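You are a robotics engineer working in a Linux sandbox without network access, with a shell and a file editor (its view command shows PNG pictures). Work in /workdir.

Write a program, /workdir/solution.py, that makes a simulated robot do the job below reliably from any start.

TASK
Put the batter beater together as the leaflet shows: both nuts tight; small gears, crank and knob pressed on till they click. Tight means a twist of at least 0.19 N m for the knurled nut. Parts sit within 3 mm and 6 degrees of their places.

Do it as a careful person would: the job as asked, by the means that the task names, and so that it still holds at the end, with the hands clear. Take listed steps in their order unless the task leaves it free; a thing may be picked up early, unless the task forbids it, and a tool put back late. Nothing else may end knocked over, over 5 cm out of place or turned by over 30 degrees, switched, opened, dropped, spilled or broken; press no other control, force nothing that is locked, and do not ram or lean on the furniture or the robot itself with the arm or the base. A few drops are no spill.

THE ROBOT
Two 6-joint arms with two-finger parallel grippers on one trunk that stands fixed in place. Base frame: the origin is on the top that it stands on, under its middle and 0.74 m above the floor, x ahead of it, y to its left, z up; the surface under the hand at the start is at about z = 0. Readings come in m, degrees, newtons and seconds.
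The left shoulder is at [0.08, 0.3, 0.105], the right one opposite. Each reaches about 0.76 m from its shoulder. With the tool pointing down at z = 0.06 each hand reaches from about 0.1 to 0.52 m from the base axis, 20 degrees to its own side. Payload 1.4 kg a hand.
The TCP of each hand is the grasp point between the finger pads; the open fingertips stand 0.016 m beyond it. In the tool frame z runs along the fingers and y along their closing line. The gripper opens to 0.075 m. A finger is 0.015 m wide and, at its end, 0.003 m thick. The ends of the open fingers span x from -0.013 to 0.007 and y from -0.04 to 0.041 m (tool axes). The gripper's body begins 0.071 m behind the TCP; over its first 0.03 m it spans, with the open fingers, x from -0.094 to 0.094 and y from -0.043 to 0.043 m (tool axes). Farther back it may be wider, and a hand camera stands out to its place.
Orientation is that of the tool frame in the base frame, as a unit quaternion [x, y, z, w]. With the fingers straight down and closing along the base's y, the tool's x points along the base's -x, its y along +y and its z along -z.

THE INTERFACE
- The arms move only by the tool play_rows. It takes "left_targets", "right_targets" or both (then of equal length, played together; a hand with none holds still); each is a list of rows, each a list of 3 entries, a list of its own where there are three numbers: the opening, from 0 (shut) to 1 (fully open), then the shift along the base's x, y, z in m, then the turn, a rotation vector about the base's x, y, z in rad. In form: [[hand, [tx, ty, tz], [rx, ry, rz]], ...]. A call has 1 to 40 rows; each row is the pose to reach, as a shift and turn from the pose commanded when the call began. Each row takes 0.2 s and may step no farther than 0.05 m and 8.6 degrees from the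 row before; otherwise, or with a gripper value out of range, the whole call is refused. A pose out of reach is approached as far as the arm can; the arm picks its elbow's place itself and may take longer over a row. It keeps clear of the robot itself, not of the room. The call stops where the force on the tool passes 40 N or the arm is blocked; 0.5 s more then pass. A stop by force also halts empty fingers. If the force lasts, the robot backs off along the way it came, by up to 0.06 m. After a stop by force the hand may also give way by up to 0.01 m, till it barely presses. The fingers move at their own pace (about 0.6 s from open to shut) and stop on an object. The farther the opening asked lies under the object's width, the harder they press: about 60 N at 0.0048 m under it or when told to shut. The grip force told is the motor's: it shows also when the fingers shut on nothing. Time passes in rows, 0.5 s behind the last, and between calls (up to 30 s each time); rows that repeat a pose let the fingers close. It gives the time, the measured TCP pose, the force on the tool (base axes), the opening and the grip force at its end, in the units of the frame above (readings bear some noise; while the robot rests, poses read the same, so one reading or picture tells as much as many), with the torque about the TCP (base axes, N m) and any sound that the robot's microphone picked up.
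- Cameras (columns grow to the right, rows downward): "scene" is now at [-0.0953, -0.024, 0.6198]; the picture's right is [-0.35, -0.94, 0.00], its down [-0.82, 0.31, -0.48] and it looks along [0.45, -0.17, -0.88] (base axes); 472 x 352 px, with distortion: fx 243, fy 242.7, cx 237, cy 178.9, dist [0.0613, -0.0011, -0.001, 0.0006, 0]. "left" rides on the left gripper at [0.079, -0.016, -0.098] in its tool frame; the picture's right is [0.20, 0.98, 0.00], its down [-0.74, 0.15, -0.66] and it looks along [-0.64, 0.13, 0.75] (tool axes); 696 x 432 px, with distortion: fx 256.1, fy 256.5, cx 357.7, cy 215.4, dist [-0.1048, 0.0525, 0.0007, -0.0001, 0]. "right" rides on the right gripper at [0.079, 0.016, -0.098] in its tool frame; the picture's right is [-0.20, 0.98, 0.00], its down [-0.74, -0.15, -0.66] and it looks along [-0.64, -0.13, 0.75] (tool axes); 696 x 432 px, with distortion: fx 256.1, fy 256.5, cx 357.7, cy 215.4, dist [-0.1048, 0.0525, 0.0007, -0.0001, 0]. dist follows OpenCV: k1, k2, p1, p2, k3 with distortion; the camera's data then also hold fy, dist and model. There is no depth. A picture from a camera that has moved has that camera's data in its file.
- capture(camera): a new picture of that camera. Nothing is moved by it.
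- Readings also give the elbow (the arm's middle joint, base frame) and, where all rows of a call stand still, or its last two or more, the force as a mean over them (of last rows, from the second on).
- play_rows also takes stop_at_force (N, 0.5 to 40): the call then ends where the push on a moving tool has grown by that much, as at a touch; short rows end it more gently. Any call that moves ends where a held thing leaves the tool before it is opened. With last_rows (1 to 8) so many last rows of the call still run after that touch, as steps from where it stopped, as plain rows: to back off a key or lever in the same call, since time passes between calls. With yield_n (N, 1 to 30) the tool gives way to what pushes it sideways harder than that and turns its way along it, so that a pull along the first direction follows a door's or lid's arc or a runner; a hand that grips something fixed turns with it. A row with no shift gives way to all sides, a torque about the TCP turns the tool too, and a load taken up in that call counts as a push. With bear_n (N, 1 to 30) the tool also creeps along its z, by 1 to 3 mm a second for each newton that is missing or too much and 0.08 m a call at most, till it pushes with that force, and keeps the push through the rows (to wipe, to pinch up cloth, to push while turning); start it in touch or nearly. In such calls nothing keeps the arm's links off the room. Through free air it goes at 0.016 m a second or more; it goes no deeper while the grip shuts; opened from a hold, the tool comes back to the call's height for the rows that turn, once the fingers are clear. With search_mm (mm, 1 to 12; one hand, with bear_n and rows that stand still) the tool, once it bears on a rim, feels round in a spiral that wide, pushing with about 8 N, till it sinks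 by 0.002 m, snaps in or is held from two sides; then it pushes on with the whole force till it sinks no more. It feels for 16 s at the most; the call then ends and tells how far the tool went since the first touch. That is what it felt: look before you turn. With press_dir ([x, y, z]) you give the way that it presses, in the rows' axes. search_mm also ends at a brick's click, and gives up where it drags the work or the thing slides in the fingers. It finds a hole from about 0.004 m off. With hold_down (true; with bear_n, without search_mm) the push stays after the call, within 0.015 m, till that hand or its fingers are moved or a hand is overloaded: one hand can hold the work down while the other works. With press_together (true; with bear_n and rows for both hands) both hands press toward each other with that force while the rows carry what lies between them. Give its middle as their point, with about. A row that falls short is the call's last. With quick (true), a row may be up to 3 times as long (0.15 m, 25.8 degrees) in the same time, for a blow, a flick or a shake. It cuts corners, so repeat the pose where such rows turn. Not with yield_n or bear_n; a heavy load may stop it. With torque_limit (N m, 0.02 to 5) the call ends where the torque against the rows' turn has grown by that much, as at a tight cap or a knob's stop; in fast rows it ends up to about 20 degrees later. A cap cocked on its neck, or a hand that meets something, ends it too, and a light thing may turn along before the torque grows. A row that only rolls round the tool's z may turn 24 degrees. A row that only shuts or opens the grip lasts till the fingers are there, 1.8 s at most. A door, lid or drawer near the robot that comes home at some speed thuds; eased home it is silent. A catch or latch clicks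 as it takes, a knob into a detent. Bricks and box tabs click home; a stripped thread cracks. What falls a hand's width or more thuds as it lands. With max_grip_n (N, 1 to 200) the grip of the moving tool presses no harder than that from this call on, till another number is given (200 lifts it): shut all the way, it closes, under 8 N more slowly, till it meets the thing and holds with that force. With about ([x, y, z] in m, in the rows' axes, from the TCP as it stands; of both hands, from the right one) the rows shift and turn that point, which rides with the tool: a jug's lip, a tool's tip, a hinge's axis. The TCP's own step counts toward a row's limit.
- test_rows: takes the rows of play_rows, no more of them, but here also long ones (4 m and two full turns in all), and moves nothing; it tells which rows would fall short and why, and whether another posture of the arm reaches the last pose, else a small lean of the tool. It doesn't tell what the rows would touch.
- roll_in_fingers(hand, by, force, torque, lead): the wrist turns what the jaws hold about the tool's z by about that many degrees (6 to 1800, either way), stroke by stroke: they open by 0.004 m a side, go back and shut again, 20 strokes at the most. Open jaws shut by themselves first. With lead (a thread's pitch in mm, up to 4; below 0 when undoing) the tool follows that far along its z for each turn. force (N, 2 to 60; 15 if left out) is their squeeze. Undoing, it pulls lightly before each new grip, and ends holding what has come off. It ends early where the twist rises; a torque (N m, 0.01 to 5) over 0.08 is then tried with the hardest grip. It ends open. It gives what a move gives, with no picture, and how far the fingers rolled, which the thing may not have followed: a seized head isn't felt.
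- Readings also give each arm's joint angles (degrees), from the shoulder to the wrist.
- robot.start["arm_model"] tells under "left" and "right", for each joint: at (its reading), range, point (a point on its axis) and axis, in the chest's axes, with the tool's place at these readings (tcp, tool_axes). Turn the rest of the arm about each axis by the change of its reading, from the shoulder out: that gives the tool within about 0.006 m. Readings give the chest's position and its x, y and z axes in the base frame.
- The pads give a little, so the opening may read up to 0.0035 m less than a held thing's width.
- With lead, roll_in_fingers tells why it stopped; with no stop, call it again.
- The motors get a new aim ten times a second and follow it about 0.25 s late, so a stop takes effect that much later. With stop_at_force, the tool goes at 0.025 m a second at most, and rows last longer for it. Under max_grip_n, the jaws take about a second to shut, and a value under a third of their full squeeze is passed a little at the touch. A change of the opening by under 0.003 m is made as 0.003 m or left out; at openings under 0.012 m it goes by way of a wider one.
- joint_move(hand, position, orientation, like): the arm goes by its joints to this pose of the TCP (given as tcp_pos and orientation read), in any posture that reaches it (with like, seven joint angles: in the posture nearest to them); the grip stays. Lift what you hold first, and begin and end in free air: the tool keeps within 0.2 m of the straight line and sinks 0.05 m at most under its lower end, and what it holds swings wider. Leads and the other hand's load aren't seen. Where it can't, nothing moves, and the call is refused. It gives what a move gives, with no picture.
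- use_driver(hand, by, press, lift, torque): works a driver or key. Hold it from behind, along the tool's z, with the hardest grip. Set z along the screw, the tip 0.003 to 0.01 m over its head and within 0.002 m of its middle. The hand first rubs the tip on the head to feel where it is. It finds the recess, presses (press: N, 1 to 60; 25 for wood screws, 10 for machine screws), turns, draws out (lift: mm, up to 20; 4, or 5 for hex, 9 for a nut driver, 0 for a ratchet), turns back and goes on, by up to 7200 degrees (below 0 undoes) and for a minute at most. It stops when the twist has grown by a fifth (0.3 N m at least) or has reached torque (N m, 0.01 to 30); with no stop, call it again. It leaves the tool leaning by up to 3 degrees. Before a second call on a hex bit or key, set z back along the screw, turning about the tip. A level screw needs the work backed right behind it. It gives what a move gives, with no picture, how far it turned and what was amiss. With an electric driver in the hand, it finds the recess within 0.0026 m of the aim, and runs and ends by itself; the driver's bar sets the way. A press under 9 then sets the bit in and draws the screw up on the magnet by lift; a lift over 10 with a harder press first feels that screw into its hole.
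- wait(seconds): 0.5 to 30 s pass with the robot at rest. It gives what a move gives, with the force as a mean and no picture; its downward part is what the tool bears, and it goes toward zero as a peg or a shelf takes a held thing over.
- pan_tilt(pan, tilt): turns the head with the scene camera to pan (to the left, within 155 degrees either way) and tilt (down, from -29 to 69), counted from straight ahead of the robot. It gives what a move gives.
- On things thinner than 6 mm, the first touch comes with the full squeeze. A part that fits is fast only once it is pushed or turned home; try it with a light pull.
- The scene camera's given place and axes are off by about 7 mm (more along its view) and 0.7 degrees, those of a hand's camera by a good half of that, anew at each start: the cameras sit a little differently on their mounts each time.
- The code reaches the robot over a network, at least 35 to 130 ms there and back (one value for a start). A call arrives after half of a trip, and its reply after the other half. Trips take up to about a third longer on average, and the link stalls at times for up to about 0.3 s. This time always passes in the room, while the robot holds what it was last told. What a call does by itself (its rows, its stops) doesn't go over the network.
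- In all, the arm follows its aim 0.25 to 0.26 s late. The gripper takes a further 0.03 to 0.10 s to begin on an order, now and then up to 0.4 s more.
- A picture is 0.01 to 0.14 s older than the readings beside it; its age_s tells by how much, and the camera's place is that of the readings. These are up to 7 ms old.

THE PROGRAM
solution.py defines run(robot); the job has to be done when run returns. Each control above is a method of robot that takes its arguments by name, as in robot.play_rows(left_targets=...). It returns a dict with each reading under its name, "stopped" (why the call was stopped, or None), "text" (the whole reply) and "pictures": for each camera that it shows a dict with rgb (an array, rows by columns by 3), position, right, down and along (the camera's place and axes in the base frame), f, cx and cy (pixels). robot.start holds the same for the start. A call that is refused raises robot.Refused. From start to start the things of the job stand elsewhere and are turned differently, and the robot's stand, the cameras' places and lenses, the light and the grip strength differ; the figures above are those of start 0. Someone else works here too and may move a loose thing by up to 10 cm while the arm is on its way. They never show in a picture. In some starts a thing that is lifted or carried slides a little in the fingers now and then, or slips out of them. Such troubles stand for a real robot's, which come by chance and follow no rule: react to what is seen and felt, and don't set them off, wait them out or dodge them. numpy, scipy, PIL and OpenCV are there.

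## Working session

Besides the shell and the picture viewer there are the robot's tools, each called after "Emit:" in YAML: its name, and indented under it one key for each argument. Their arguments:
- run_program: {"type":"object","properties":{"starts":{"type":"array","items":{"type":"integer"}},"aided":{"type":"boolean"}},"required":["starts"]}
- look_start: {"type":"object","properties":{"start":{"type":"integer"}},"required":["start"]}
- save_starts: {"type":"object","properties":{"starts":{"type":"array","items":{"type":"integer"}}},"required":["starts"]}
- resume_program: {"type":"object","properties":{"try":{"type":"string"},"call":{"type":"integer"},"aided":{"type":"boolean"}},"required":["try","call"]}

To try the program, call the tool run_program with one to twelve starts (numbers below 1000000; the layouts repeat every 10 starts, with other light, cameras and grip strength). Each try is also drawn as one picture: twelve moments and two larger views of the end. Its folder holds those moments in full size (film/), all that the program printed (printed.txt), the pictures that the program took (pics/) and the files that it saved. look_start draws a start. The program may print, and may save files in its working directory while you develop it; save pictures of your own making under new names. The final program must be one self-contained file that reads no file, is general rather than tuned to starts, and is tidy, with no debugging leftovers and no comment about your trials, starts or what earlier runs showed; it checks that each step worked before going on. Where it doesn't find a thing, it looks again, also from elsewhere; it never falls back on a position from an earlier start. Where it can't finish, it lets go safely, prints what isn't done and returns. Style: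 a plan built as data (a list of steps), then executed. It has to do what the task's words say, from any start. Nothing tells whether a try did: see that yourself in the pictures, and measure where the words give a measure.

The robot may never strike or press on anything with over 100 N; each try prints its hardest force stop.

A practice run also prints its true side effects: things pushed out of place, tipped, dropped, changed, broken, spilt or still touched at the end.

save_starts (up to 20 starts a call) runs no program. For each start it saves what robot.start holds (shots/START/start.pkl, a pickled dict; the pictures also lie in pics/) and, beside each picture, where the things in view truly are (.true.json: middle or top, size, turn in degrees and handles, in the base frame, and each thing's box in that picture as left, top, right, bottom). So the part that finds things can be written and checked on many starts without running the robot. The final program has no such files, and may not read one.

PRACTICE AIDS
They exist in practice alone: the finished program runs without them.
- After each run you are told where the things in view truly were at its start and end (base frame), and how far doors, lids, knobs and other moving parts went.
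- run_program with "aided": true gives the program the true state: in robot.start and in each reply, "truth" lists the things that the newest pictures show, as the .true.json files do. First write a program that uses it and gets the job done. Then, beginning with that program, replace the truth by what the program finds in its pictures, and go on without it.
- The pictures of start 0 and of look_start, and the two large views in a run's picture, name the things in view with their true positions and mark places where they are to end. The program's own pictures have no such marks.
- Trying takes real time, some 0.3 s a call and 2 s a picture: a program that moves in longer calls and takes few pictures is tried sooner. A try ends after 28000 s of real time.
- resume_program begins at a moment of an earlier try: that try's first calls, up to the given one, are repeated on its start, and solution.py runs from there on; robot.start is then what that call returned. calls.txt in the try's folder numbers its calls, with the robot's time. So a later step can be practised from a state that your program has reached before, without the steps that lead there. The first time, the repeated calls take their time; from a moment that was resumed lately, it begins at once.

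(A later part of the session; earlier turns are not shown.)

```bash
cd /workdir; cat src/b1_solids.py src/b2_shapes.py
```

```text
# ---------------------------------------------------------------- solid models

FACES = 20


def hull(points):
    """A convex solid as a fixed number of bounding planes."""
    planes = np.unique(ConvexHull(points).equations.round(7), axis=0)
    return planes[np.arange(FACES) % len(planes)]


def hidden(eye, points, solids):
    """Which points lie behind one of the convex solids."""
    if not len(solids) or not len(points):
        return np.zeros(len(points), bool)
    planes = solids.reshape(-1, 4).astype(np.float32)
    rays = points - eye
    rays = (rays - 0.4 * MM * unit(rays)).astype(np.float32)
    slope = planes[:, :3] @ rays.T + np.float32(1e-12)
    reach = (-(planes[:, :3] @ eye + planes[:, 3]).astype(np.float32)[:, None] / slope).reshape(len(solids), FACES, -1)
    slope = slope.reshape(reach.shape)
    enter = np.where(slope < 0, reach, 0).max(axis=1)
    leave = np.where(slope > 0, reach, 1).min(axis=1)
    return (np.maximum(enter, 0) < np.minimum(leave, 1)).any(axis=0)


def moved_solids(solids, pose):
    return solids @ inv(pose)


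def box_corners(low, high):
    return np.array(list(itertools.product(*zip(low, high))), float)


def thinned(points, cell):
    """One of the points for each cell of a grid."""
    return points[np.unique((points / cell).round(), axis=0, return_index=True)[1]]


def fill(low, high):
    """Spheres, as rows of middle and radius, that about fill a box."""
    low, high = np.array(low), np.array(high)
    radius = (high - low).min() / 2
    counts = 1 + np.ceil((high - low - 2 * radius) / (1.4 * radius) - 0.01).astype(int)
    grid = [np.linspace(a + radius, b - radius, count) for a, b, count in zip(low, high, counts)]
    return np.array([(*middle, 1.15 * radius) for middle in itertools.product(*grid)])


class Round:
    """An upright piece, given in mm: a profile of (radius, height) swept round a point or a rectangle.

    The kind "hole" only has rims, "wall" is a thin shell, and "room" takes up space without an outline.
    Corners of the profile that are named in unseen make no edge in a picture.
    """

    def __init__(self, profile, at=(0, 0), half=(0, 0), kind="solid", unseen=()):
        self.profile, self.unseen = np.array(profile, float) * MM, unseen
        self.at, self.half, self.kind = np.array(at) * MM, np.array(half) * MM, kind
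        ends = self.profile[[0, -1]] * [0, 1]
        self.sides = unit(np.diff(np.vstack([ends[0], self.profile, ends[1]]), axis=0))

    def outline(self, radius, step):
        """Points of the core, outward directions, for the cross-section of this radius."""
        count = max(3, int(radius * np.pi / 2 / step))
        cores, outs = [], []
        for quarter, corner in enumerate(([1, 1], [-1, 1], [-1, -1], [1, -1])):
            angles = (quarter + (np.arange(count) + 0.5) / count) * np.pi / 2
            cores.append(np.tile(self.half * corner, (count, 1)))
            outs.append(np.c_[np.cos(angles), np.sin(angles)])
            out = np.round([np.cos((quarter + 1) * np.pi / 2), np.sin((quarter + 1) * np.pi / 2)])
            run = np.abs(out[::-1]) * self.half
            along = np.linspace(-1, 1, int(1.2 * run.sum() / step))
            cores.append(out * self.half + along[:, None] * run)
            outs.append(np.tile(out, (len(along), 1)))
        return np.vstack(cores) + self.at, np.vstack(outs)

    def edges(self, eye, step):
        """Rows of point, direction, weight and place in the profile for what may show as an edge."""
        rows = [np.zeros((0, 8))]
        if self.kind == "room":
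            return rows[0]
        for index, (radius, height) in enumerate(self.profile):
            if index in self.unseen:
                continue
            core, out = self.outline(radius, step)
            flat = core + radius * out
            away, above = np.sum((eye[:2] - flat) * out, axis=1), eye[2] - height
            below_side, above_side = self.sides[index:index + 2]
            first, second = (side[1] * away - side[0] * above > 0 for side in (below_side, above_side))
            bend = below_side[0] * above_side[1] - below_side[1] * above_side[0]
            if self.kind == "hole":
                weight = np.full(len(flat), float((above > 0) == (index > 0)))
            else:
                weight = (first != second) * (bend > 0) + (first & second) * (abs(bend) > 0.5) * 0.4
            rows.append(np.c_[flat, np.full(len(flat), height), -out[:, 1], out[:, 0], 0 * weight, weight,
                              np.full(len(flat), index)][weight > 0])
        if self.kind != "hole":
            rows += self.flanks(eye, step)
        return np.vstack(rows)

    def flanks(self, eye, step):
        rows = []
        corners = np.unique(box_corners(-self.half, self.half), axis=0)
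        for index, (low, high) in enumerate(zip(self.profile, self.profile[1:])):
            rise = high - low
            count = int(round(np.linalg.norm(rise) / step))
            if rise[1] < 0.5 * MM or not count or {index, index + 1} <= set(self.unseen):
                continue
            share = (np.arange(count) + 0.5) / count
            section = low + share[:, None] * rise
            for corner in corners:
                toward = eye[:2] - self.at - corner
                cosine = (low[0] + rise[0] / rise[1] * (eye[2] - low[1])) / np.linalg.norm(toward)
                if abs(cosine) >= 1:
                    continue
                for angle in heading(toward) + np.arccos(cosine) * np.array([1, -1]):
                    out = np.array([np.cos(angle), np.sin(angle)])
                    if (out * corner >= 0).all():
                        rest = np.tile([*unit(np.r_[rise[0] * out, rise[1]]), 1], (count, 1))
                        rows.append(np.c_[self.at + corner + section[:, :1] * out, section[:, 1], rest, index + share])
        return rows

    def solids(self):
        """Convex solids just inside the piece, for what it hides."""
        if self.kind in ("hole", "room"):
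            return []
        angles = (np.arange(16) + 0.5) * np.pi / 8
        out = np.c_[np.cos(angles), np.sin(angles)]
        core = self.at + np.sign(out) * self.half
        solids = []
        for low, high in zip(self.profile, self.profile[1:]):
            if high[1] - low[1] < 1.1 * MM:
                continue
            ends = [(low[0] - 0.2 * MM, low[1] + 0.1 * MM), (high[0] - 0.2 * MM, high[1] - 0.1 * MM)]
            rings = np.array([np.c_[core + (r - cut) * out, np.full(16, z)] for r, z in ends for cut in (0, 0.5 * MM)])
            if self.kind == "wall":
                solids += [hull(rings[:, [k - 1, k]].reshape(-1, 3)) for k in range(16)]
            else:
                solids.append(hull(rings[::2].reshape(-1, 3)))
        return solids

    def surface(self):
        """Points on the skin, for keeping clear of it."""
        if self.kind == "hole":
            return np.zeros((0, 3))
        step = np.clip(0.08 * (self.half.max() + self.profile[:, 0].max()), 2.5 * MM, 5 * MM)
        path = self.profile if self.kind == "wall" else np.vstack([self.profile[0] * [0, 1], self.profile,
                                                                   self.profile[-1] * [0, 1]])
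        points = []
        for low, high in zip(path, path[1:]):
            for radius, height in np.linspace(low, high, 2 + int(np.linalg.norm(high - low) / step)):
                core, out = self.outline(radius, step)
                points.append(np.c_[core + radius * out, np.full(len(out), height)])
        if self.half.all():
            grid = [np.linspace(a - h, a + h, 2 + int(2 * h / step)) for a, h in zip(self.at, self.half)]
            points.append(np.array(list(itertools.product(*grid, self.profile[[0, -1], 1]))))
        return thinned(np.vstack(points), 0.7 * step)


class Shape:
    """A rigid thing made of upright pieces."""

    def __init__(self, *pieces):
        self.pieces = pieces
        self.solids = np.array([solid for piece in pieces for solid in piece.solids()])
        self.cloud = np.vstack([piece.surface() for piece in pieces])
        self.middle = (self.cloud.min(axis=0) + self.cloud.max(axis=0)) / 2
        self.radius = np.linalg.norm(self.cloud - self.middle, axis=1).max()
        self.sparse = thinned(self.cloud, np.clip(0.1 * self.radius, 3 * MM, 12 * MM))
        self.height = self.cloud[:, 2].max()
        self.is_round = not any(piece.at.any() or piece.half.any() for piece in pieces)

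    def edges(self, eye, spacing):
        """Edge rows as seen from the eye, about this angle apart, with their piece's number."""
        rows = []
        for number, piece in enumerate(self.pieces):
            distance = max(np.linalg.norm(eye - [*piece.at, piece.profile[:, 1].mean()]), 0.08)
            found = piece.edges(eye, spacing * distance)
            rows.append(np.c_[found, np.full(len(found), number)])
        return np.vstack(rows)


class Gripper:
    """The fingers at a given gap and the hand behind them, in the tool's frame."""

    OUTER_EDGE = np.array([(5.9, 2.74, 14.53), (5.93, 7.62, -12.67), (5.84, 23.63, -50.73), (5.8, 24.5, -71)]) * MM
    FAR_EDGE = np.array([(-6.5, -0.12, 13.11), (-28.13, 0.75, -10.85), (-55.57, 2.86, -40.57), (-84, 4, -71)]) * MM
    TIP_EDGE = np.array([(4.07, 0.1, 14.76), (-6.88, 0.08, 14.07)]) * MM
    SECTIONS = np.array([(16, -5, 0, 2.5), (-12, -29, 0.7, 7.5), (-51, -65, 2.9, 23.7), (-71, -84, 3.5, 24.5)]) * MM
    MIDDLE = 0.6 * MM * Y
    BODY = (((-0.094, -0.043, -0.102), (0.007, 0.043, -0.068)), ((-0.08, -0.036, -0.2), (-0.008, 0.036, -0.1)))
    CAMERA = (((0.062, -0.034, -0.126), (0.098, 0.034, -0.086)), ((-0.01, -0.02, -0.15), (0.07, 0.02, -0.11)))

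    def __init__(self, gap):
        self.lines, pieces = [], [box_corners(*box) for box in self.BODY]
        for side in (1, -1):
            outer, far, tip = ((edge + gap / 2 * Y) * [1, side, 1] + self.MIDDLE
                               for edge in (self.OUTER_EDGE, self.FAR_EDGE, self.TIP_EDGE))
            self.lines += [outer[:2], outer[1:3], far[:2], far[1:3], tip]
            rings = [[(x, side * (y + gap / 2), z) for x in (6 * MM, back) for y in (inner, outside)]
                     for z, back, inner, outside in self.SECTIONS] + self.MIDDLE
            pieces += [rings[k:k + 2].reshape(-1, 3) for k in range(3)]
        self.solids = np.array([hull(piece) for piece in pieces])
        self.spheres = np.vstack([fill(*box) for box in self.BODY + self.CAMERA] + [self.finger(gap, side) for side in (1, -1)])

    def finger(self, gap, side):
        spheres = []
        for z in np.array([14.6, 12, 8.7, 4.7, 0, -5.5, -12, -19, -27, -37, -49, -62]) * MM:
            back, inner, outer = (np.interp(-z, -self.SECTIONS[:, 0], column) for column in self.SECTIONS.T[1:])
            spheres.append(fill((back, gap / 2 + inner, z - (outer - inner) / 2), (6 * MM, gap / 2 + outer, z + (outer - inner) / 2)))
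        return np.vstack(spheres) * [1, side, 1, 1] + np.r_[self.MIDDLE, 0]

    def edges(self, eye, spacing):
        rows = []
        for number, (start, end) in enumerate(self.lines):
            share = np.linspace(0.06, 0.94, 14)
            rows.append(np.c_[start + share[:, None] * (end - start), np.tile([*unit(end - start), 1], (14, 1)),
                              share, np.full(14, number)])
        return np.vstack(rows)


@functools.lru_cache(maxsize=None)
def gripper_at(tenths):
    return Gripper(tenths * 0.1 * MM)


def gripper(gap):
    return gripper_at(round(gap / (0.1 * MM)))


def rod(radius, low, high, tip=0.0, **how):
    """A cylinder, with a chamfer of the given height at its top."""
    top = [(radius, high - tip), (radius - min(tip, 1.4), high)] if tip else [(radius, high)]
    return Round([(radius, low)] + top, **how)


def hole(radius, low, high, at=(0, 0), unseen=()):
    return Round([(radius, low), (radius, high)], at, kind="hole", unseen=unseen)


def plate(length, width, corner, low, high, at=(0, 0), **how):
    return rod(corner, low, high, at=at, half=(length / 2 - corner, width / 2 - corner), **how)


POSTS = ((92.2, 0), (-92.2, 0))
SHAFTS = ((32.5, 0), (-32.5, 0))
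CRANK_PIN = (58, 0)
SHAPES = {
    "stand": Shape(plate(229.7, 134.4, 30, 3, 14.5),
                   *(Round([(5.8, 14.5), (5.8, 110.7), (4.8, 111.7), (2.85, 111.7), (2.85, 162.3), (1.6, 164.3)], at)
                     for at in POSTS)),
    "pot": Shape(Round([(67.3, 0), (67.3, 83), (66.9, 84.3)], kind="wall", unseen=(1,)), rod(64, 0, 3, kind="room"),
                 *(rod(2.45, 3, 59, 2.5, at=at) for at in SHAFTS),
                 *(plate(46, 27.9, 7, 67.7, 81, (side * 84.7, 0)) for side in (1, -1)),
                 *(hole(6.4, 67.7, 81, at) for at in POSTS)),
    "beater": Shape(Round([(5.85, 0), (5.85, 90), (4.9, 91), (2.9, 91), (2.9, 111.2), (1.5, 113.7)]),
                    Round([(12, 1), (21, 15), (21, 42), (10, 60)], kind="room")),
    "bridge": Shape(plate(212, 44, 12.3, 0, 8), rod(3.7, 8, 22.5, 2),
                    *(hole(3.15, 0, 8, at) for at in POSTS), *(hole(3, 0, 8, at) for at in SHAFTS)),
    "small gear": Shape(rod(7.4, 7, 18.3, 0.6, unseen=(0,)), rod(12, 0, 8, kind="room")),
    "drive gear": Shape(Round([(18.8, 0), (18.8, 7.4), (8.9, 7.4), (8.9, 34.3), (7.4, 35.8), (3.95, 35.8), (3.95, 44), (3, 45)],
                              unseen=(0,)), rod(22.5, 0, 7.4, kind="room")),
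    "sleeve": Shape(rod(7.6, 0, 20.8), hole(4.1, 0, 20.8)),
    "cover": Shape(plate(212, 50, 12.7, 0, 7.4), hole(9, 0, 7.4), *(hole(3.65, 0, 7.4, at) for at in POSTS)),
    "nut": Shape(rod(12.15, 0, 11.7, 0.8), hole(3.1, 0, 11.7)),
    "crank": Shape(rod(10.7, 0, 13.3), plate(62, 14, 6, 0, 11.1, (35, 0)), rod(2.9, 11.1, 29.8, 1, at=CRANK_PIN),
                   hole(4.3, 0, 9, unseen=(1,))),
    "knob": Shape(Round([(9.1, 0), (8.6, 19.6), (11.2, 23), (12.7, 29), (12, 34), (8.1, 37.8), (3, 39)]),
                  hole(3.5, 0, 18, unseen=(1,))),
    "board": Shape(plate(279.6, 210, 1, 0, 7.9), *(rod(2.3, 7.9, 36, at=(96, y)) for y in (-30, 55))),
}


class Look:
    """How a kind of thing shows on the table.

    outline is the share of its model's edges that a picture shows. colour is its brightness, redness and blueness
    against the table's, in logarithms; shiny things show by their edges. rests are the rotation vectors, in degrees,
    with which it can lie still, and perches the heights at which it may lie.
    """

    def __init__(self, count, outline, colour=None, rests=((0, 0, 0),), shiny=False, perches=(0,), seen_at=12):
        self.count, self.outline, self.colour, self.shiny = count, outline, colour and np.array(colour), shiny
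        self.rests = [turn(np.array(rest) * DEG) for rest in rests]
        self.perches, self.seen_at = np.array(perches) * MM, seen_at * MM


UPRIGHT, OVERTURNED, ON_SIDE = (0, 0, 0), (180, 0, 0), (90, 0, 0)
LOOKS = {
    "stand": Look(1, 0.55, (-0.64, -0.41, -0.39)),
    "board": Look(1, 0.65, (-0.64, 0.39, -0.29)),
    "pot": Look(1, 0.4, shiny=True, seen_at=80),
    "cover": Look(1, 0.62, (-0.93, 1.28, -0.19), perches=(0, 17)),
    "bridge": Look(1, 0.58, (-0.37, 0.12, -0.11), perches=(0, 17)),
    "drive gear": Look(1, 0.37, (-0.94, 0.43, -1.26), (UPRIGHT, (112, 0, 0))),
    "knob": Look(1, 0.42, (-0.75, 1.06, -0.13), (UPRIGHT, (82, 0, 0))),
    "sleeve": Look(2, 0.48, (-1.57, 0.05, -0.04), (UPRIGHT, ON_SIDE)),
    "small gear": Look(2, 0.54, (0, 0.12, -0.125), (UPRIGHT, OVERTURNED, ON_SIDE)),
    "nut": Look(2, 0.55, (-0.2, 0.1, -0.07), (UPRIGHT, ON_SIDE), shiny=True),
    "beater": Look(2, 0.4, None, (UPRIGHT, (103, 0, 0)), shiny=True),
    "crank": Look(1, 0.4, (-0.25, 0.08, -0.06), (UPRIGHT, ON_SIDE, (-90, 0, 0)), shiny=True),
}
LARGE = ("stand", "board", "pot", "cover", "bridge")
SMALL = tuple(kind for kind in LOOKS if kind not in LARGE)
```

```bash
cd /workdir; cat src/d_vision.py src/e_calibration.py
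```

```text
# ---------------------------------------------------------------- pictures and fitting

class Picture:
    """One camera's picture with its lens, and what the arms did when it was taken."""

    def __init__(self, camera, data):
        self.camera, self.joints, self.gaps = camera, {}, {}
        self.rgb = np.asarray(data["rgb"], np.uint8)
        self.size = np.array(self.rgb.shape[1::-1])
        self.focal = np.array([data["f"], data.get("fy", data["f"])])
        self.centre = np.array([data["cx"], data["cy"]])
        self.lens = np.array(data.get("dist", np.zeros(5)), float)
        self.pose = shift(data["position"])
        self.pose[:3, :3] = Rotation.from_matrix(np.c_[data["right"], data["down"], data["along"]]).as_matrix()
        self.slopes = self.features = None
        self.blockers = np.zeros((0, FACES, 4))

    def pixels(self, local):
        """Pixels of points given in the camera's frame; points out of its sight land outside."""
        flat = local[..., :2] / np.maximum(local[..., 2:], 1e-3)
        flat = flat / np.maximum(1, np.linalg.norm(flat, axis=-1, keepdims=True) / 2)
        a, b = flat[..., 0], flat[..., 1]
        k1, k2, p1, p2, k3 = self.lens
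        square = a * a + b * b
        scale = 1 + square * (k1 + square * (k2 + square * k3))
        bent = [a * scale + 2 * p1 * a * b + p2 * (square + 2 * a * a),
                b * scale + p1 * (square + 2 * b * b) + 2 * p2 * a * b]
        return np.where(local[..., 2:] > 0.01, np.stack(bent, axis=-1) * self.focal + self.centre, -1e3)

    def project(self, points):
        return self.pixels(carry(inv(self.pose), points))

    def rays(self, pixels):
        """Directions in the camera's frame, with a depth of one."""
        matrix = np.array([[self.focal[0], 0, self.centre[0]], [0, self.focal[1], self.centre[1]], [0, 0, 1]])
        flat = cv2.undistortPointsIter(np.array(pixels, float).reshape(-1, 1, 2), matrix, self.lens, None, None,
                                       (cv2.TERM_CRITERIA_COUNT, 15, 0))[:, 0]
        return np.c_[flat, np.ones(len(flat))]

    def shows(self, pixels, margin=4):
        return ((pixels > margin) & (pixels < self.size - 1 - margin)).all(axis=-1)

    def covered(self, solids, margin):
        """Which pixels show one of the solids, or lie within a margin of those."""
        grid = np.mgrid[2:self.size[1]:4, 2:self.size[0]:4][::-1].reshape(2, -1).T
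        mask = hidden(self.pose[:3, 3], carry(self.pose, self.rays(grid)), solids).reshape(len(range(2, self.size[1], 4)), -1)
        mask = cv2.resize(np.uint8(mask), tuple(self.size), interpolation=cv2.INTER_NEAREST)
        return cv2.dilate(mask, cv2.getStructuringElement(cv2.MORPH_ELLIPSE, (2 * margin + 1,) * 2)) > 0

    def prepare(self):
        """Colour gradients, and a map of edge directions that is alike for faint and strong edges."""
        if self.slopes is None:
            image = cv2.GaussianBlur(self.rgb.astype(np.float32), (0, 0), 0.6)
            image *= 130 / max(np.percentile(image, 70), 1)
            self.slopes = [cv2.Scharr(image, cv2.CV_32F, dx, 1 - dx) / 32 for dx in (1, 0)]
            across, down = self.slopes
            xx, yy, xy = (cv2.GaussianBlur((a * b).sum(axis=2), (0, 0), 0.6)
                          for a, b in ((across, across), (down, down), (across, down)))
            scale = 0.5 * (xx + yy) + 0.5 * cv2.dilate(xx + yy, np.ones((3, 3), np.uint8)) + 25
            self.grain = np.dstack([(xx - yy) / scale, 2 * xy / scale])

    def agreement(self, pixels, normals):
        """From -1 to 1: how well the picture has an edge with that normal at those pixels."""
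        self.prepare()
        grain = sample(self.grain, pixels)
        return grain[..., 0] * (normals[:, 0] ** 2 - normals[:, 1] ** 2) + 2 * grain[..., 1] * normals.prod(axis=1)

    def crossings(self, pixels, normals, reach):
        """Offsets in pixels and strengths of the clearest edges along each normal."""
        self.prepare()
        offsets = np.arange(-reach - 0.5, reach + 0.6, 0.5)
        line = pixels[:, None] + offsets[:, None] * normals[:, None]
        tangents = (normals @ [[0, 1], [-1, 0]])[:, None]
        across, down = (sum(sample(slope, line + k * tangents) for k in (-1, 0, 1)) / 3 for slope in self.slopes)
        nx, ny = normals.T[:, :, None, None]
        strength = np.linalg.norm(across * nx + down * ny, axis=2)
        skew = np.linalg.norm(across * ny - down * nx, axis=2)[:, 1:-1]
        before, here, after = strength[:, :-2], strength[:, 1:-1], strength[:, 2:]
        place = offsets[1:-1] + 0.25 * (before - after) / np.minimum(before - 2 * here + after, -1e-6)
        clear = np.maximum(here ** 2 - 2 * skew ** 2 - 2, 0) / (here ** 2 + 30) * ((here > before) & (here >= after))
        best = np.argsort(-clear * np.exp(-0.5 * (offsets[1:-1] / reach) ** 2), axis=1)[:, :4]
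        return np.take_along_axis(place.clip(-99, 99), best, 1), np.take_along_axis(clear, best, 1)


def sample(image, pixels):
    """Bilinear values of an image at an array of pixels."""
    flat = pixels.reshape(-1, 2).astype(np.float32)
    grid = np.vstack([flat, np.zeros((-len(flat) % 1024, 2), np.float32)]).reshape(-1, 1024, 2)
    values = cv2.remap(image, grid, None, cv2.INTER_LINEAR) if len(flat) else image[:0]
    return values.reshape((-1,) + image.shape[2:])[:len(flat)].reshape(pixels.shape[:-1] + image.shape[2:])


class Fit:
    """Finds the poses of cameras and things that best explain the edges in some pictures.

    A frame is a list of factors: fixed poses, and small motions that are linear in the unknowns.
    The unknowns are scaled so that each is expected within about one of zero.
    """

    SPACING = 0.01

    def __init__(self):
        self.x = np.zeros(0)
        self.views, self.things = [], []
        self.information = None

    def loose(self, spread, joint=None):
        """A factor that moves by the six spreads (or the columns of a matrix) given, or about a joint's axis."""
        basis = np.asarray(spread, float)
        if joint is not None:
            basis = np.eye(6)[:, [3 + JOINT_AXES[joint]]] * basis
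        elif basis.ndim == 1:
            basis = np.diag(basis)[:, basis > 0]
        index = len(self.x) + np.arange(basis.shape[1])
        self.x = np.r_[self.x, np.zeros(len(index))]
        return basis, index

    def motion(self, factor):
        basis, index = factor
        return basis @ self.x[index]

    def evaluate(self, frame):
        """A frame's pose, and its twist in the base frame for each unknown."""
        pose, twists = np.eye(4), np.zeros((6, len(self.x)))
        for factor in frame:
            if isinstance(factor, tuple):
                motion = self.motion(factor)
                pose = pose @ shift(motion[:3])
                twists[:, factor[1]] += adjoint(pose) @ factor[0]
                pose = pose @ turn(motion[3:])
            else:
                pose = pose @ factor
        return pose, twists

    def pose(self, frame):
        return self.evaluate(frame)[0]

    def view(self, picture, frame):
        """Adds a picture with its camera's frame."""
        self.views.append((picture, frame))

    def thing(self, shape, frame, trust=1.0, only=None):
        """Adds a thing, seen by all pictures or only by some, and returns its number."""
        self.things.append((shape, frame, trust, only))
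        return len(self.things) - 1

    def attention(self, points):
        """How much edges at these points of the room count."""
        return 1.0

    def trace(self, wanted):
        """For each picture and wanted thing: the visible edge points and how the unknowns move them."""
        placed = [self.evaluate(frame) for _, frame, _, _ in self.things]
        for picture, frame in self.views:
            camera, camera_twists = self.evaluate(frame)
            picture.pose, eye, back = camera, camera[:3, 3], inv(camera)
            present = [k for k, thing in enumerate(self.things) if thing[3] is None or picture in thing[3]]
            bulky = [k for k in present if isinstance(self.things[k][0], Shape)]
            sight = {k: carry(placed[k][0], self.things[k][0].middle) - eye for k in bulky}
            width = {k: np.arcsin(min(1, self.things[k][0].radius / np.linalg.norm(sight[k]))) for k in bulky}
            for number in (k for k in wanted if k in present):
                (shape, _, trust, _), (pose, twists) = self.things[number], placed[number]
                if number in bulky and angle_between(sight[number], camera[:3, 2]) > 65 * DEG + width[number]:
                    continue
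                rows = shape.edges(carry(inv(pose), eye), self.SPACING)
                points = carry(pose, rows[:, :3])
                keep = picture.shows(picture.pixels(carry(back, points)))
                if number in bulky:
                    solids = [moved_solids(self.things[k][0].solids, placed[k][0]) for k in bulky
                              if angle_between(sight[k], sight[number]) < width[k] + width[number]]
                    keep[keep] = ~hidden(eye, points[keep], np.concatenate([picture.blockers] + solids))
                if keep.sum() < 3:
                    continue
                rows, points = rows[keep], points[keep]
                pixels = picture.pixels(carry(back, points))
                lens = (picture.pixels(carry(back, points + 1e-5 * np.eye(3)[:, None])) - pixels).transpose(1, 2, 0) / 1e-5
                along = np.einsum("nij,nj->ni", lens, rows[:, 3:6] @ pose[:3, :3].T)
                density = np.linalg.norm(along, axis=1) / np.linalg.norm(lens[:, 0], axis=1)
                yield dict(picture=picture, thing=number, pixels=pixels, rows=rows,
                           normals=unit(along) @ [[0, 1], [-1, 0]],
                           weights=trust * rows[:, 6] * np.minimum(density, 1) * self.attention(points),
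                           lens=np.concatenate([lens, np.cross(points[:, None], lens)], axis=2),
                           twists=twists - camera_twists)

    def seek(self, numbers, index, rng, tries=1500, width=1.3):
        """Moves some unknowns to where these things' outlines agree best with the pictures; tells how well."""
        traces = list(self.trace(numbers))
        total = sum(len(trace["pixels"]) for trace in traces)
        parts = []
        for trace in traces:
            some = slice(None, None, 1 + total // 500)
            parts.append((trace, some, trace["lens"][some] @ trace["twists"][:, index]))
        if not parts:
            return 0.0
        mass = sum(trace["weights"][some].sum() for trace, some, _ in parts)
        guesses = np.vstack([np.zeros(len(index)), width * rng.standard_normal((tries, len(index))) - self.x[index]])
        for scatter in (0.3, 0.15, 0.07, 0.03, 0):
            score = -0.004 * np.sum((guesses + self.x[index]) ** 2, axis=1)
            for trace, some, moves in parts:
                pixels = trace["pixels"][some] + np.tensordot(guesses, moves, (1, 2))
                score += trace["picture"].agreement(pixels, trace["normals"][some]) @ trace["weights"][some] / mass
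            best = guesses[np.argsort(-score)[:tries // 75]]
            guesses = np.vstack([best, best.repeat(14, axis=0) + scatter * rng.standard_normal((14 * len(best), len(index)))])
        self.x[index] += best[0]
        return score.max()

    def refine(self, numbers=None, reaches=(3, 1.5), extra=None):
        """Draws the outlines onto the nearest edges; extra gives further information and its pull."""
        numbers = range(len(self.things)) if numbers is None else numbers
        for reach in reaches:
            prior, pull = np.eye(len(self.x)), -self.x
            if extra:
                more = extra(self)
                prior, pull = prior + more[0], pull + more[1]
            groups = []
            for trace in self.trace(numbers):
                used = np.flatnonzero(np.abs(trace["twists"]).sum(axis=0) > 1e-12)
                moves = np.einsum("ni,nij->nj", trace["normals"], trace["lens"])
                groups.append((used, trace["twists"][:, used], moves, trace["weights"],
                               *trace["picture"].crossings(trace["pixels"], trace["normals"], reach + 1)))
            step = np.zeros(len(self.x))
            for blur in np.geomspace(0.7 * reach, max(0.55, 0.3 * reach), 5):
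                information, gradient = prior.copy(), pull.copy()
                for used, twists, moves, weights, places, strengths in groups:
                    likely = strengths * np.exp(-0.5 * ((places - (moves @ (twists @ step[used]))[:, None]) / blur) ** 2)
                    likely *= (weights / (likely.sum(axis=1) + 0.15) / (blur ** 2 + 0.5))[:, None]
                    information[np.ix_(used, used)] += twists.T @ (moves.T * likely.sum(axis=1)) @ moves @ twists
                    gradient[used] += twists.T @ (moves.T @ (likely * places).sum(axis=1))
                step = np.linalg.solve(information, gradient)
            self.x += step
            self.information = information

    def support(self, number):
        """How well a thing's outline is borne out (0 to 1), and how much of it is in sight."""
        total = mass = 0.0
        for trace in self.trace([number]):
            places, strengths = trace["picture"].crossings(trace["pixels"], trace["normals"], 1.5)
            total += (strengths * np.exp(-0.5 * (places / 0.9) ** 2)).max(axis=1) @ trace["weights"]
            mass += trace["weights"].sum()
        return total / max(mass, 1e-9), mass

    def doubt(self, frame, other, point):
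        """Covariance of where a point of one frame lies against another frame."""
        (pose, twists), (_, others) = self.evaluate(frame), self.evaluate(other)
        twists = twists - others
        moves = twists[:3] + np.cross(twists[3:].T, carry(pose, point)).T
        return moves @ np.linalg.solve(self.information, moves.T)


# ---------------------------------------------------------------- calibration

class Landmarks:
    """Features matched between pairs of pictures, which tie the cameras' poses together."""

    def __init__(self, pictures, masks):
        sift = cv2.SIFT_create(900, contrastThreshold=0.02, enable_precise_upscale=True)
        self.rays, marks, self.pairs = [], [], []
        for picture, mask in zip(pictures, masks):
            points, found = sift.detectAndCompute(cv2.cvtColor(picture.rgb, cv2.COLOR_RGB2GRAY), np.uint8(~mask))
            found = np.ones((1, 128), np.float32) if found is None else found
            self.rays.append(unit(picture.rays([point.pt for point in points] or [(0, 0)])))
            marks.append(np.sqrt(found / np.maximum(found.sum(axis=1, keepdims=True), 1)))
        for first, second in itertools.combinations(range(len(pictures)), 2):
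            alike = marks[first] @ marks[second].T
            here, there = np.arange(len(alike)), alike.argmax(axis=1)
            best, mutual = alike[here, there], alike.argmax(axis=0)[there] == here
            alike[here, there] = 0
            good = mutual & (1 - best < 0.6 * (1 - alike.max(axis=1)))
            if good.sum() >= 10:
                self.pairs.append((first, second, here[good], there[good]))
        self.blur = 1.0
        self.agreeing = np.zeros(len(pictures))

    def crossing(self, pair, cameras):
        """For a pair's matches: both rays, the line between the cameras, and how far the rays miss, in pixels."""
        first, second, here, there = pair
        a, b = self.rays[first][here] @ cameras[first][:3, :3].T, self.rays[second][there] @ cameras[second][:3, :3].T
        between = cameras[second][:3, 3] - cameras[first][:3, 3]
        scale = 256 / np.sqrt(np.sum(np.cross(between, a) ** 2 + np.cross(between, b) ** 2, axis=1) + 1e-5)
        return a, b, between, scale, np.cross(a, b) @ between * scale

    def __call__(self, fit):
        """Information and pull for a fit whose first views are these pictures."""
        cameras, twists = zip(*(fit.evaluate(frame) for _, frame in fit.views))
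        twists = np.vstack([np.vstack([twist[:3] + np.cross(twist[3:].T, camera[:3, 3]).T, twist[3:]])
                            for camera, twist in zip(cameras, twists)])
        information, pull = np.zeros((len(twists), len(twists))), np.zeros(len(twists))
        self.agreeing[:] = 0
        for pair in self.pairs:
            a, b, between, scale, miss = self.crossing(pair, cameras)
            normal = np.cross(a, b)
            normal -= np.outer(normal @ unit(between), unit(between))
            slope = np.c_[-normal, np.cross(a, np.cross(b, between)), normal, np.cross(b, np.cross(between, a))]
            slope *= scale[:, None]
            weight = 0.3 / (self.blur ** 2 * (1 + (miss / self.blur) ** 2) ** 2) / np.sqrt(1 + len(miss) / 40)
            index = (6 * np.array(pair[:2])[:, None] + np.arange(6)).ravel()
            information[np.ix_(index, index)] += (slope.T * weight) @ slope
            pull[index] -= slope.T @ (weight * miss)
            self.agreeing[list(pair[:2])] += np.sum(np.abs(miss) < 1)
        return twists.T @ information @ twists, twists.T @ pull

    def points(self, cameras):
        """Places in the room on which several pairs of pictures agree."""
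        votes = {}
        for pair in self.pairs:
            a, b, between, _, miss = self.crossing(pair, cameras)
            normal = np.cross(a, b)
            depth = np.sum(np.cross(between, b) * normal, axis=1) / (np.sum(normal ** 2, axis=1) + 1e-9)
            good = (np.abs(miss) < 1) & (depth > 0.1) & (angle_between(a, b) > 12 * DEG)
            places = cameras[pair[0]][:3, 3] + depth[:, None] * a
            for here, there, place in zip(pair[2][good], pair[3][good], places[good]):
                votes.setdefault((pair[0], here), []).append(place)
                votes.setdefault((pair[1], there), []).append(place)
        found = [np.median(places, axis=0) for places in votes.values()
                 if len(places) > 1 and np.std(places, axis=0).max() < 3 * MM]
        return np.reshape(found, (-1, 3))


def arm_frame(chain, q, errors):
    """The tool's frame for a fit, with some loose factors at each joint."""
    frame = [chain.base]
    for axis, link, angle, loose in zip(JOINT_AXES, LINKS, chain.true_angles(q), errors):
        frame += [turns(axis, angle), *loose, link]
    return frame


class Calibration(Fit):
    """Finds the arms' joint offsets, their cameras' mounts and the table's plane from a round of pictures."""

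    def __init__(self, chains, pictures):
        super().__init__()
        self.chains, self.frames = chains, {}
        self.stance = [shift(0.35 * X), self.loose([0, 0, 3 * MM, 1 * DEG, 1 * DEG, 0]), shift(-0.35 * X)]
        self.feet = {hand: [*self.stance, chains[hand].base, self.loose([0.5 * MM] * 3 + [0.1 * DEG] * 2 + [0])] for hand in HANDS}
        self.offsets = {hand: [self.loose(2.5 * DEG, joint) for joint in range(6)] for hand in HANDS}
        self.sags = {hand: [self.loose(0.02 * DEG + 0.4 * SAG[joint], joint) for joint in range(6)] for hand in HANDS}
        self.mounts = {hand: [chains[hand].mount, self.loose([3 * MM, 3 * MM, 5 * MM] + [0.35 * DEG] * 3)] for hand in HANDS}
        for picture in pictures:
            if picture.camera not in HANDS:
                self.view(picture, [*self.stance, picture.pose, self.loose([10 * MM] * 3 + [1.2 * DEG] * 3)])
                continue
            hand, q = picture.camera, picture.joints[picture.camera]
            errors = [(offset, (sag[0] * torque, sag[1]), self.loose(PLAY[joint], joint))
                      for joint, (offset, sag, torque) in enumerate(zip(self.offsets[hand], self.sags[hand], gravity(q)))]
            tool = self.feet[hand] + arm_frame(chains[hand], q, errors)[1:]
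            self.view(picture, tool + self.mounts[hand])
            self.thing(gripper(picture.gaps[hand]), tool, 0.3, [picture])
        self.landmarks = Landmarks(pictures, [picture.covered(robot_solids(chains, picture), 14) for picture in pictures])

    def by_landmarks(self):
        """Ties the pictures to each other, and each hand's camera to its fingers."""
        for self.landmarks.blur in np.geomspace(40, 0.7, 14):
            self.refine([], (1,), self.landmarks)
        for hand in HANDS:
            fingers = [number for number, thing in enumerate(self.things) if thing[3][0].camera == hand]
            self.refine(fingers, (9, 5, 3), self.landmarks)
        self.refine(None, (3, 2, 1.5), self.landmarks)
        self.apply()

    def level_by(self, thing):
        """Tips the base frame so that a thing stands level on the table."""
        level = shift(*thing.pose[:2, 3], 0) @ turns(2, heading(thing.pose[:3, 0]))
        self.stance[0][:] = level @ inv(thing.pose) @ self.stance[0]
        thing.pose = level
        self.apply()

    def by_things(self, things):
        """Ties the pictures to things that were found; those that stand level give the table's plane."""
        for thing in things:
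            if thing not in self.frames:
                self.frames[thing] = thing.loosely(self, 2 * MM)
                self.thing(thing.shape, self.frames[thing], 0.5)
        self.refine(None, (4, 3, 2, 1.5), self.landmarks)
        for thing, frame in self.frames.items():
            thing.pose = self.pose(frame)
        self.apply()

    def apply(self):
        """Hands what is known so far to the arms and the pictures."""
        for hand, chain in self.chains.items():
            chain.base, chain.mount = self.pose(self.feet[hand]), self.pose(self.mounts[hand])
            chain.offsets = np.array([self.motion(offset).sum() for offset in self.offsets[hand]])
            chain.sag = SAG + [self.motion(sag).sum() for sag in self.sags[hand]]
        for picture, frame in self.views:
            picture.pose = self.pose(frame)
            picture.blockers = robot_solids(self.chains, picture)
```

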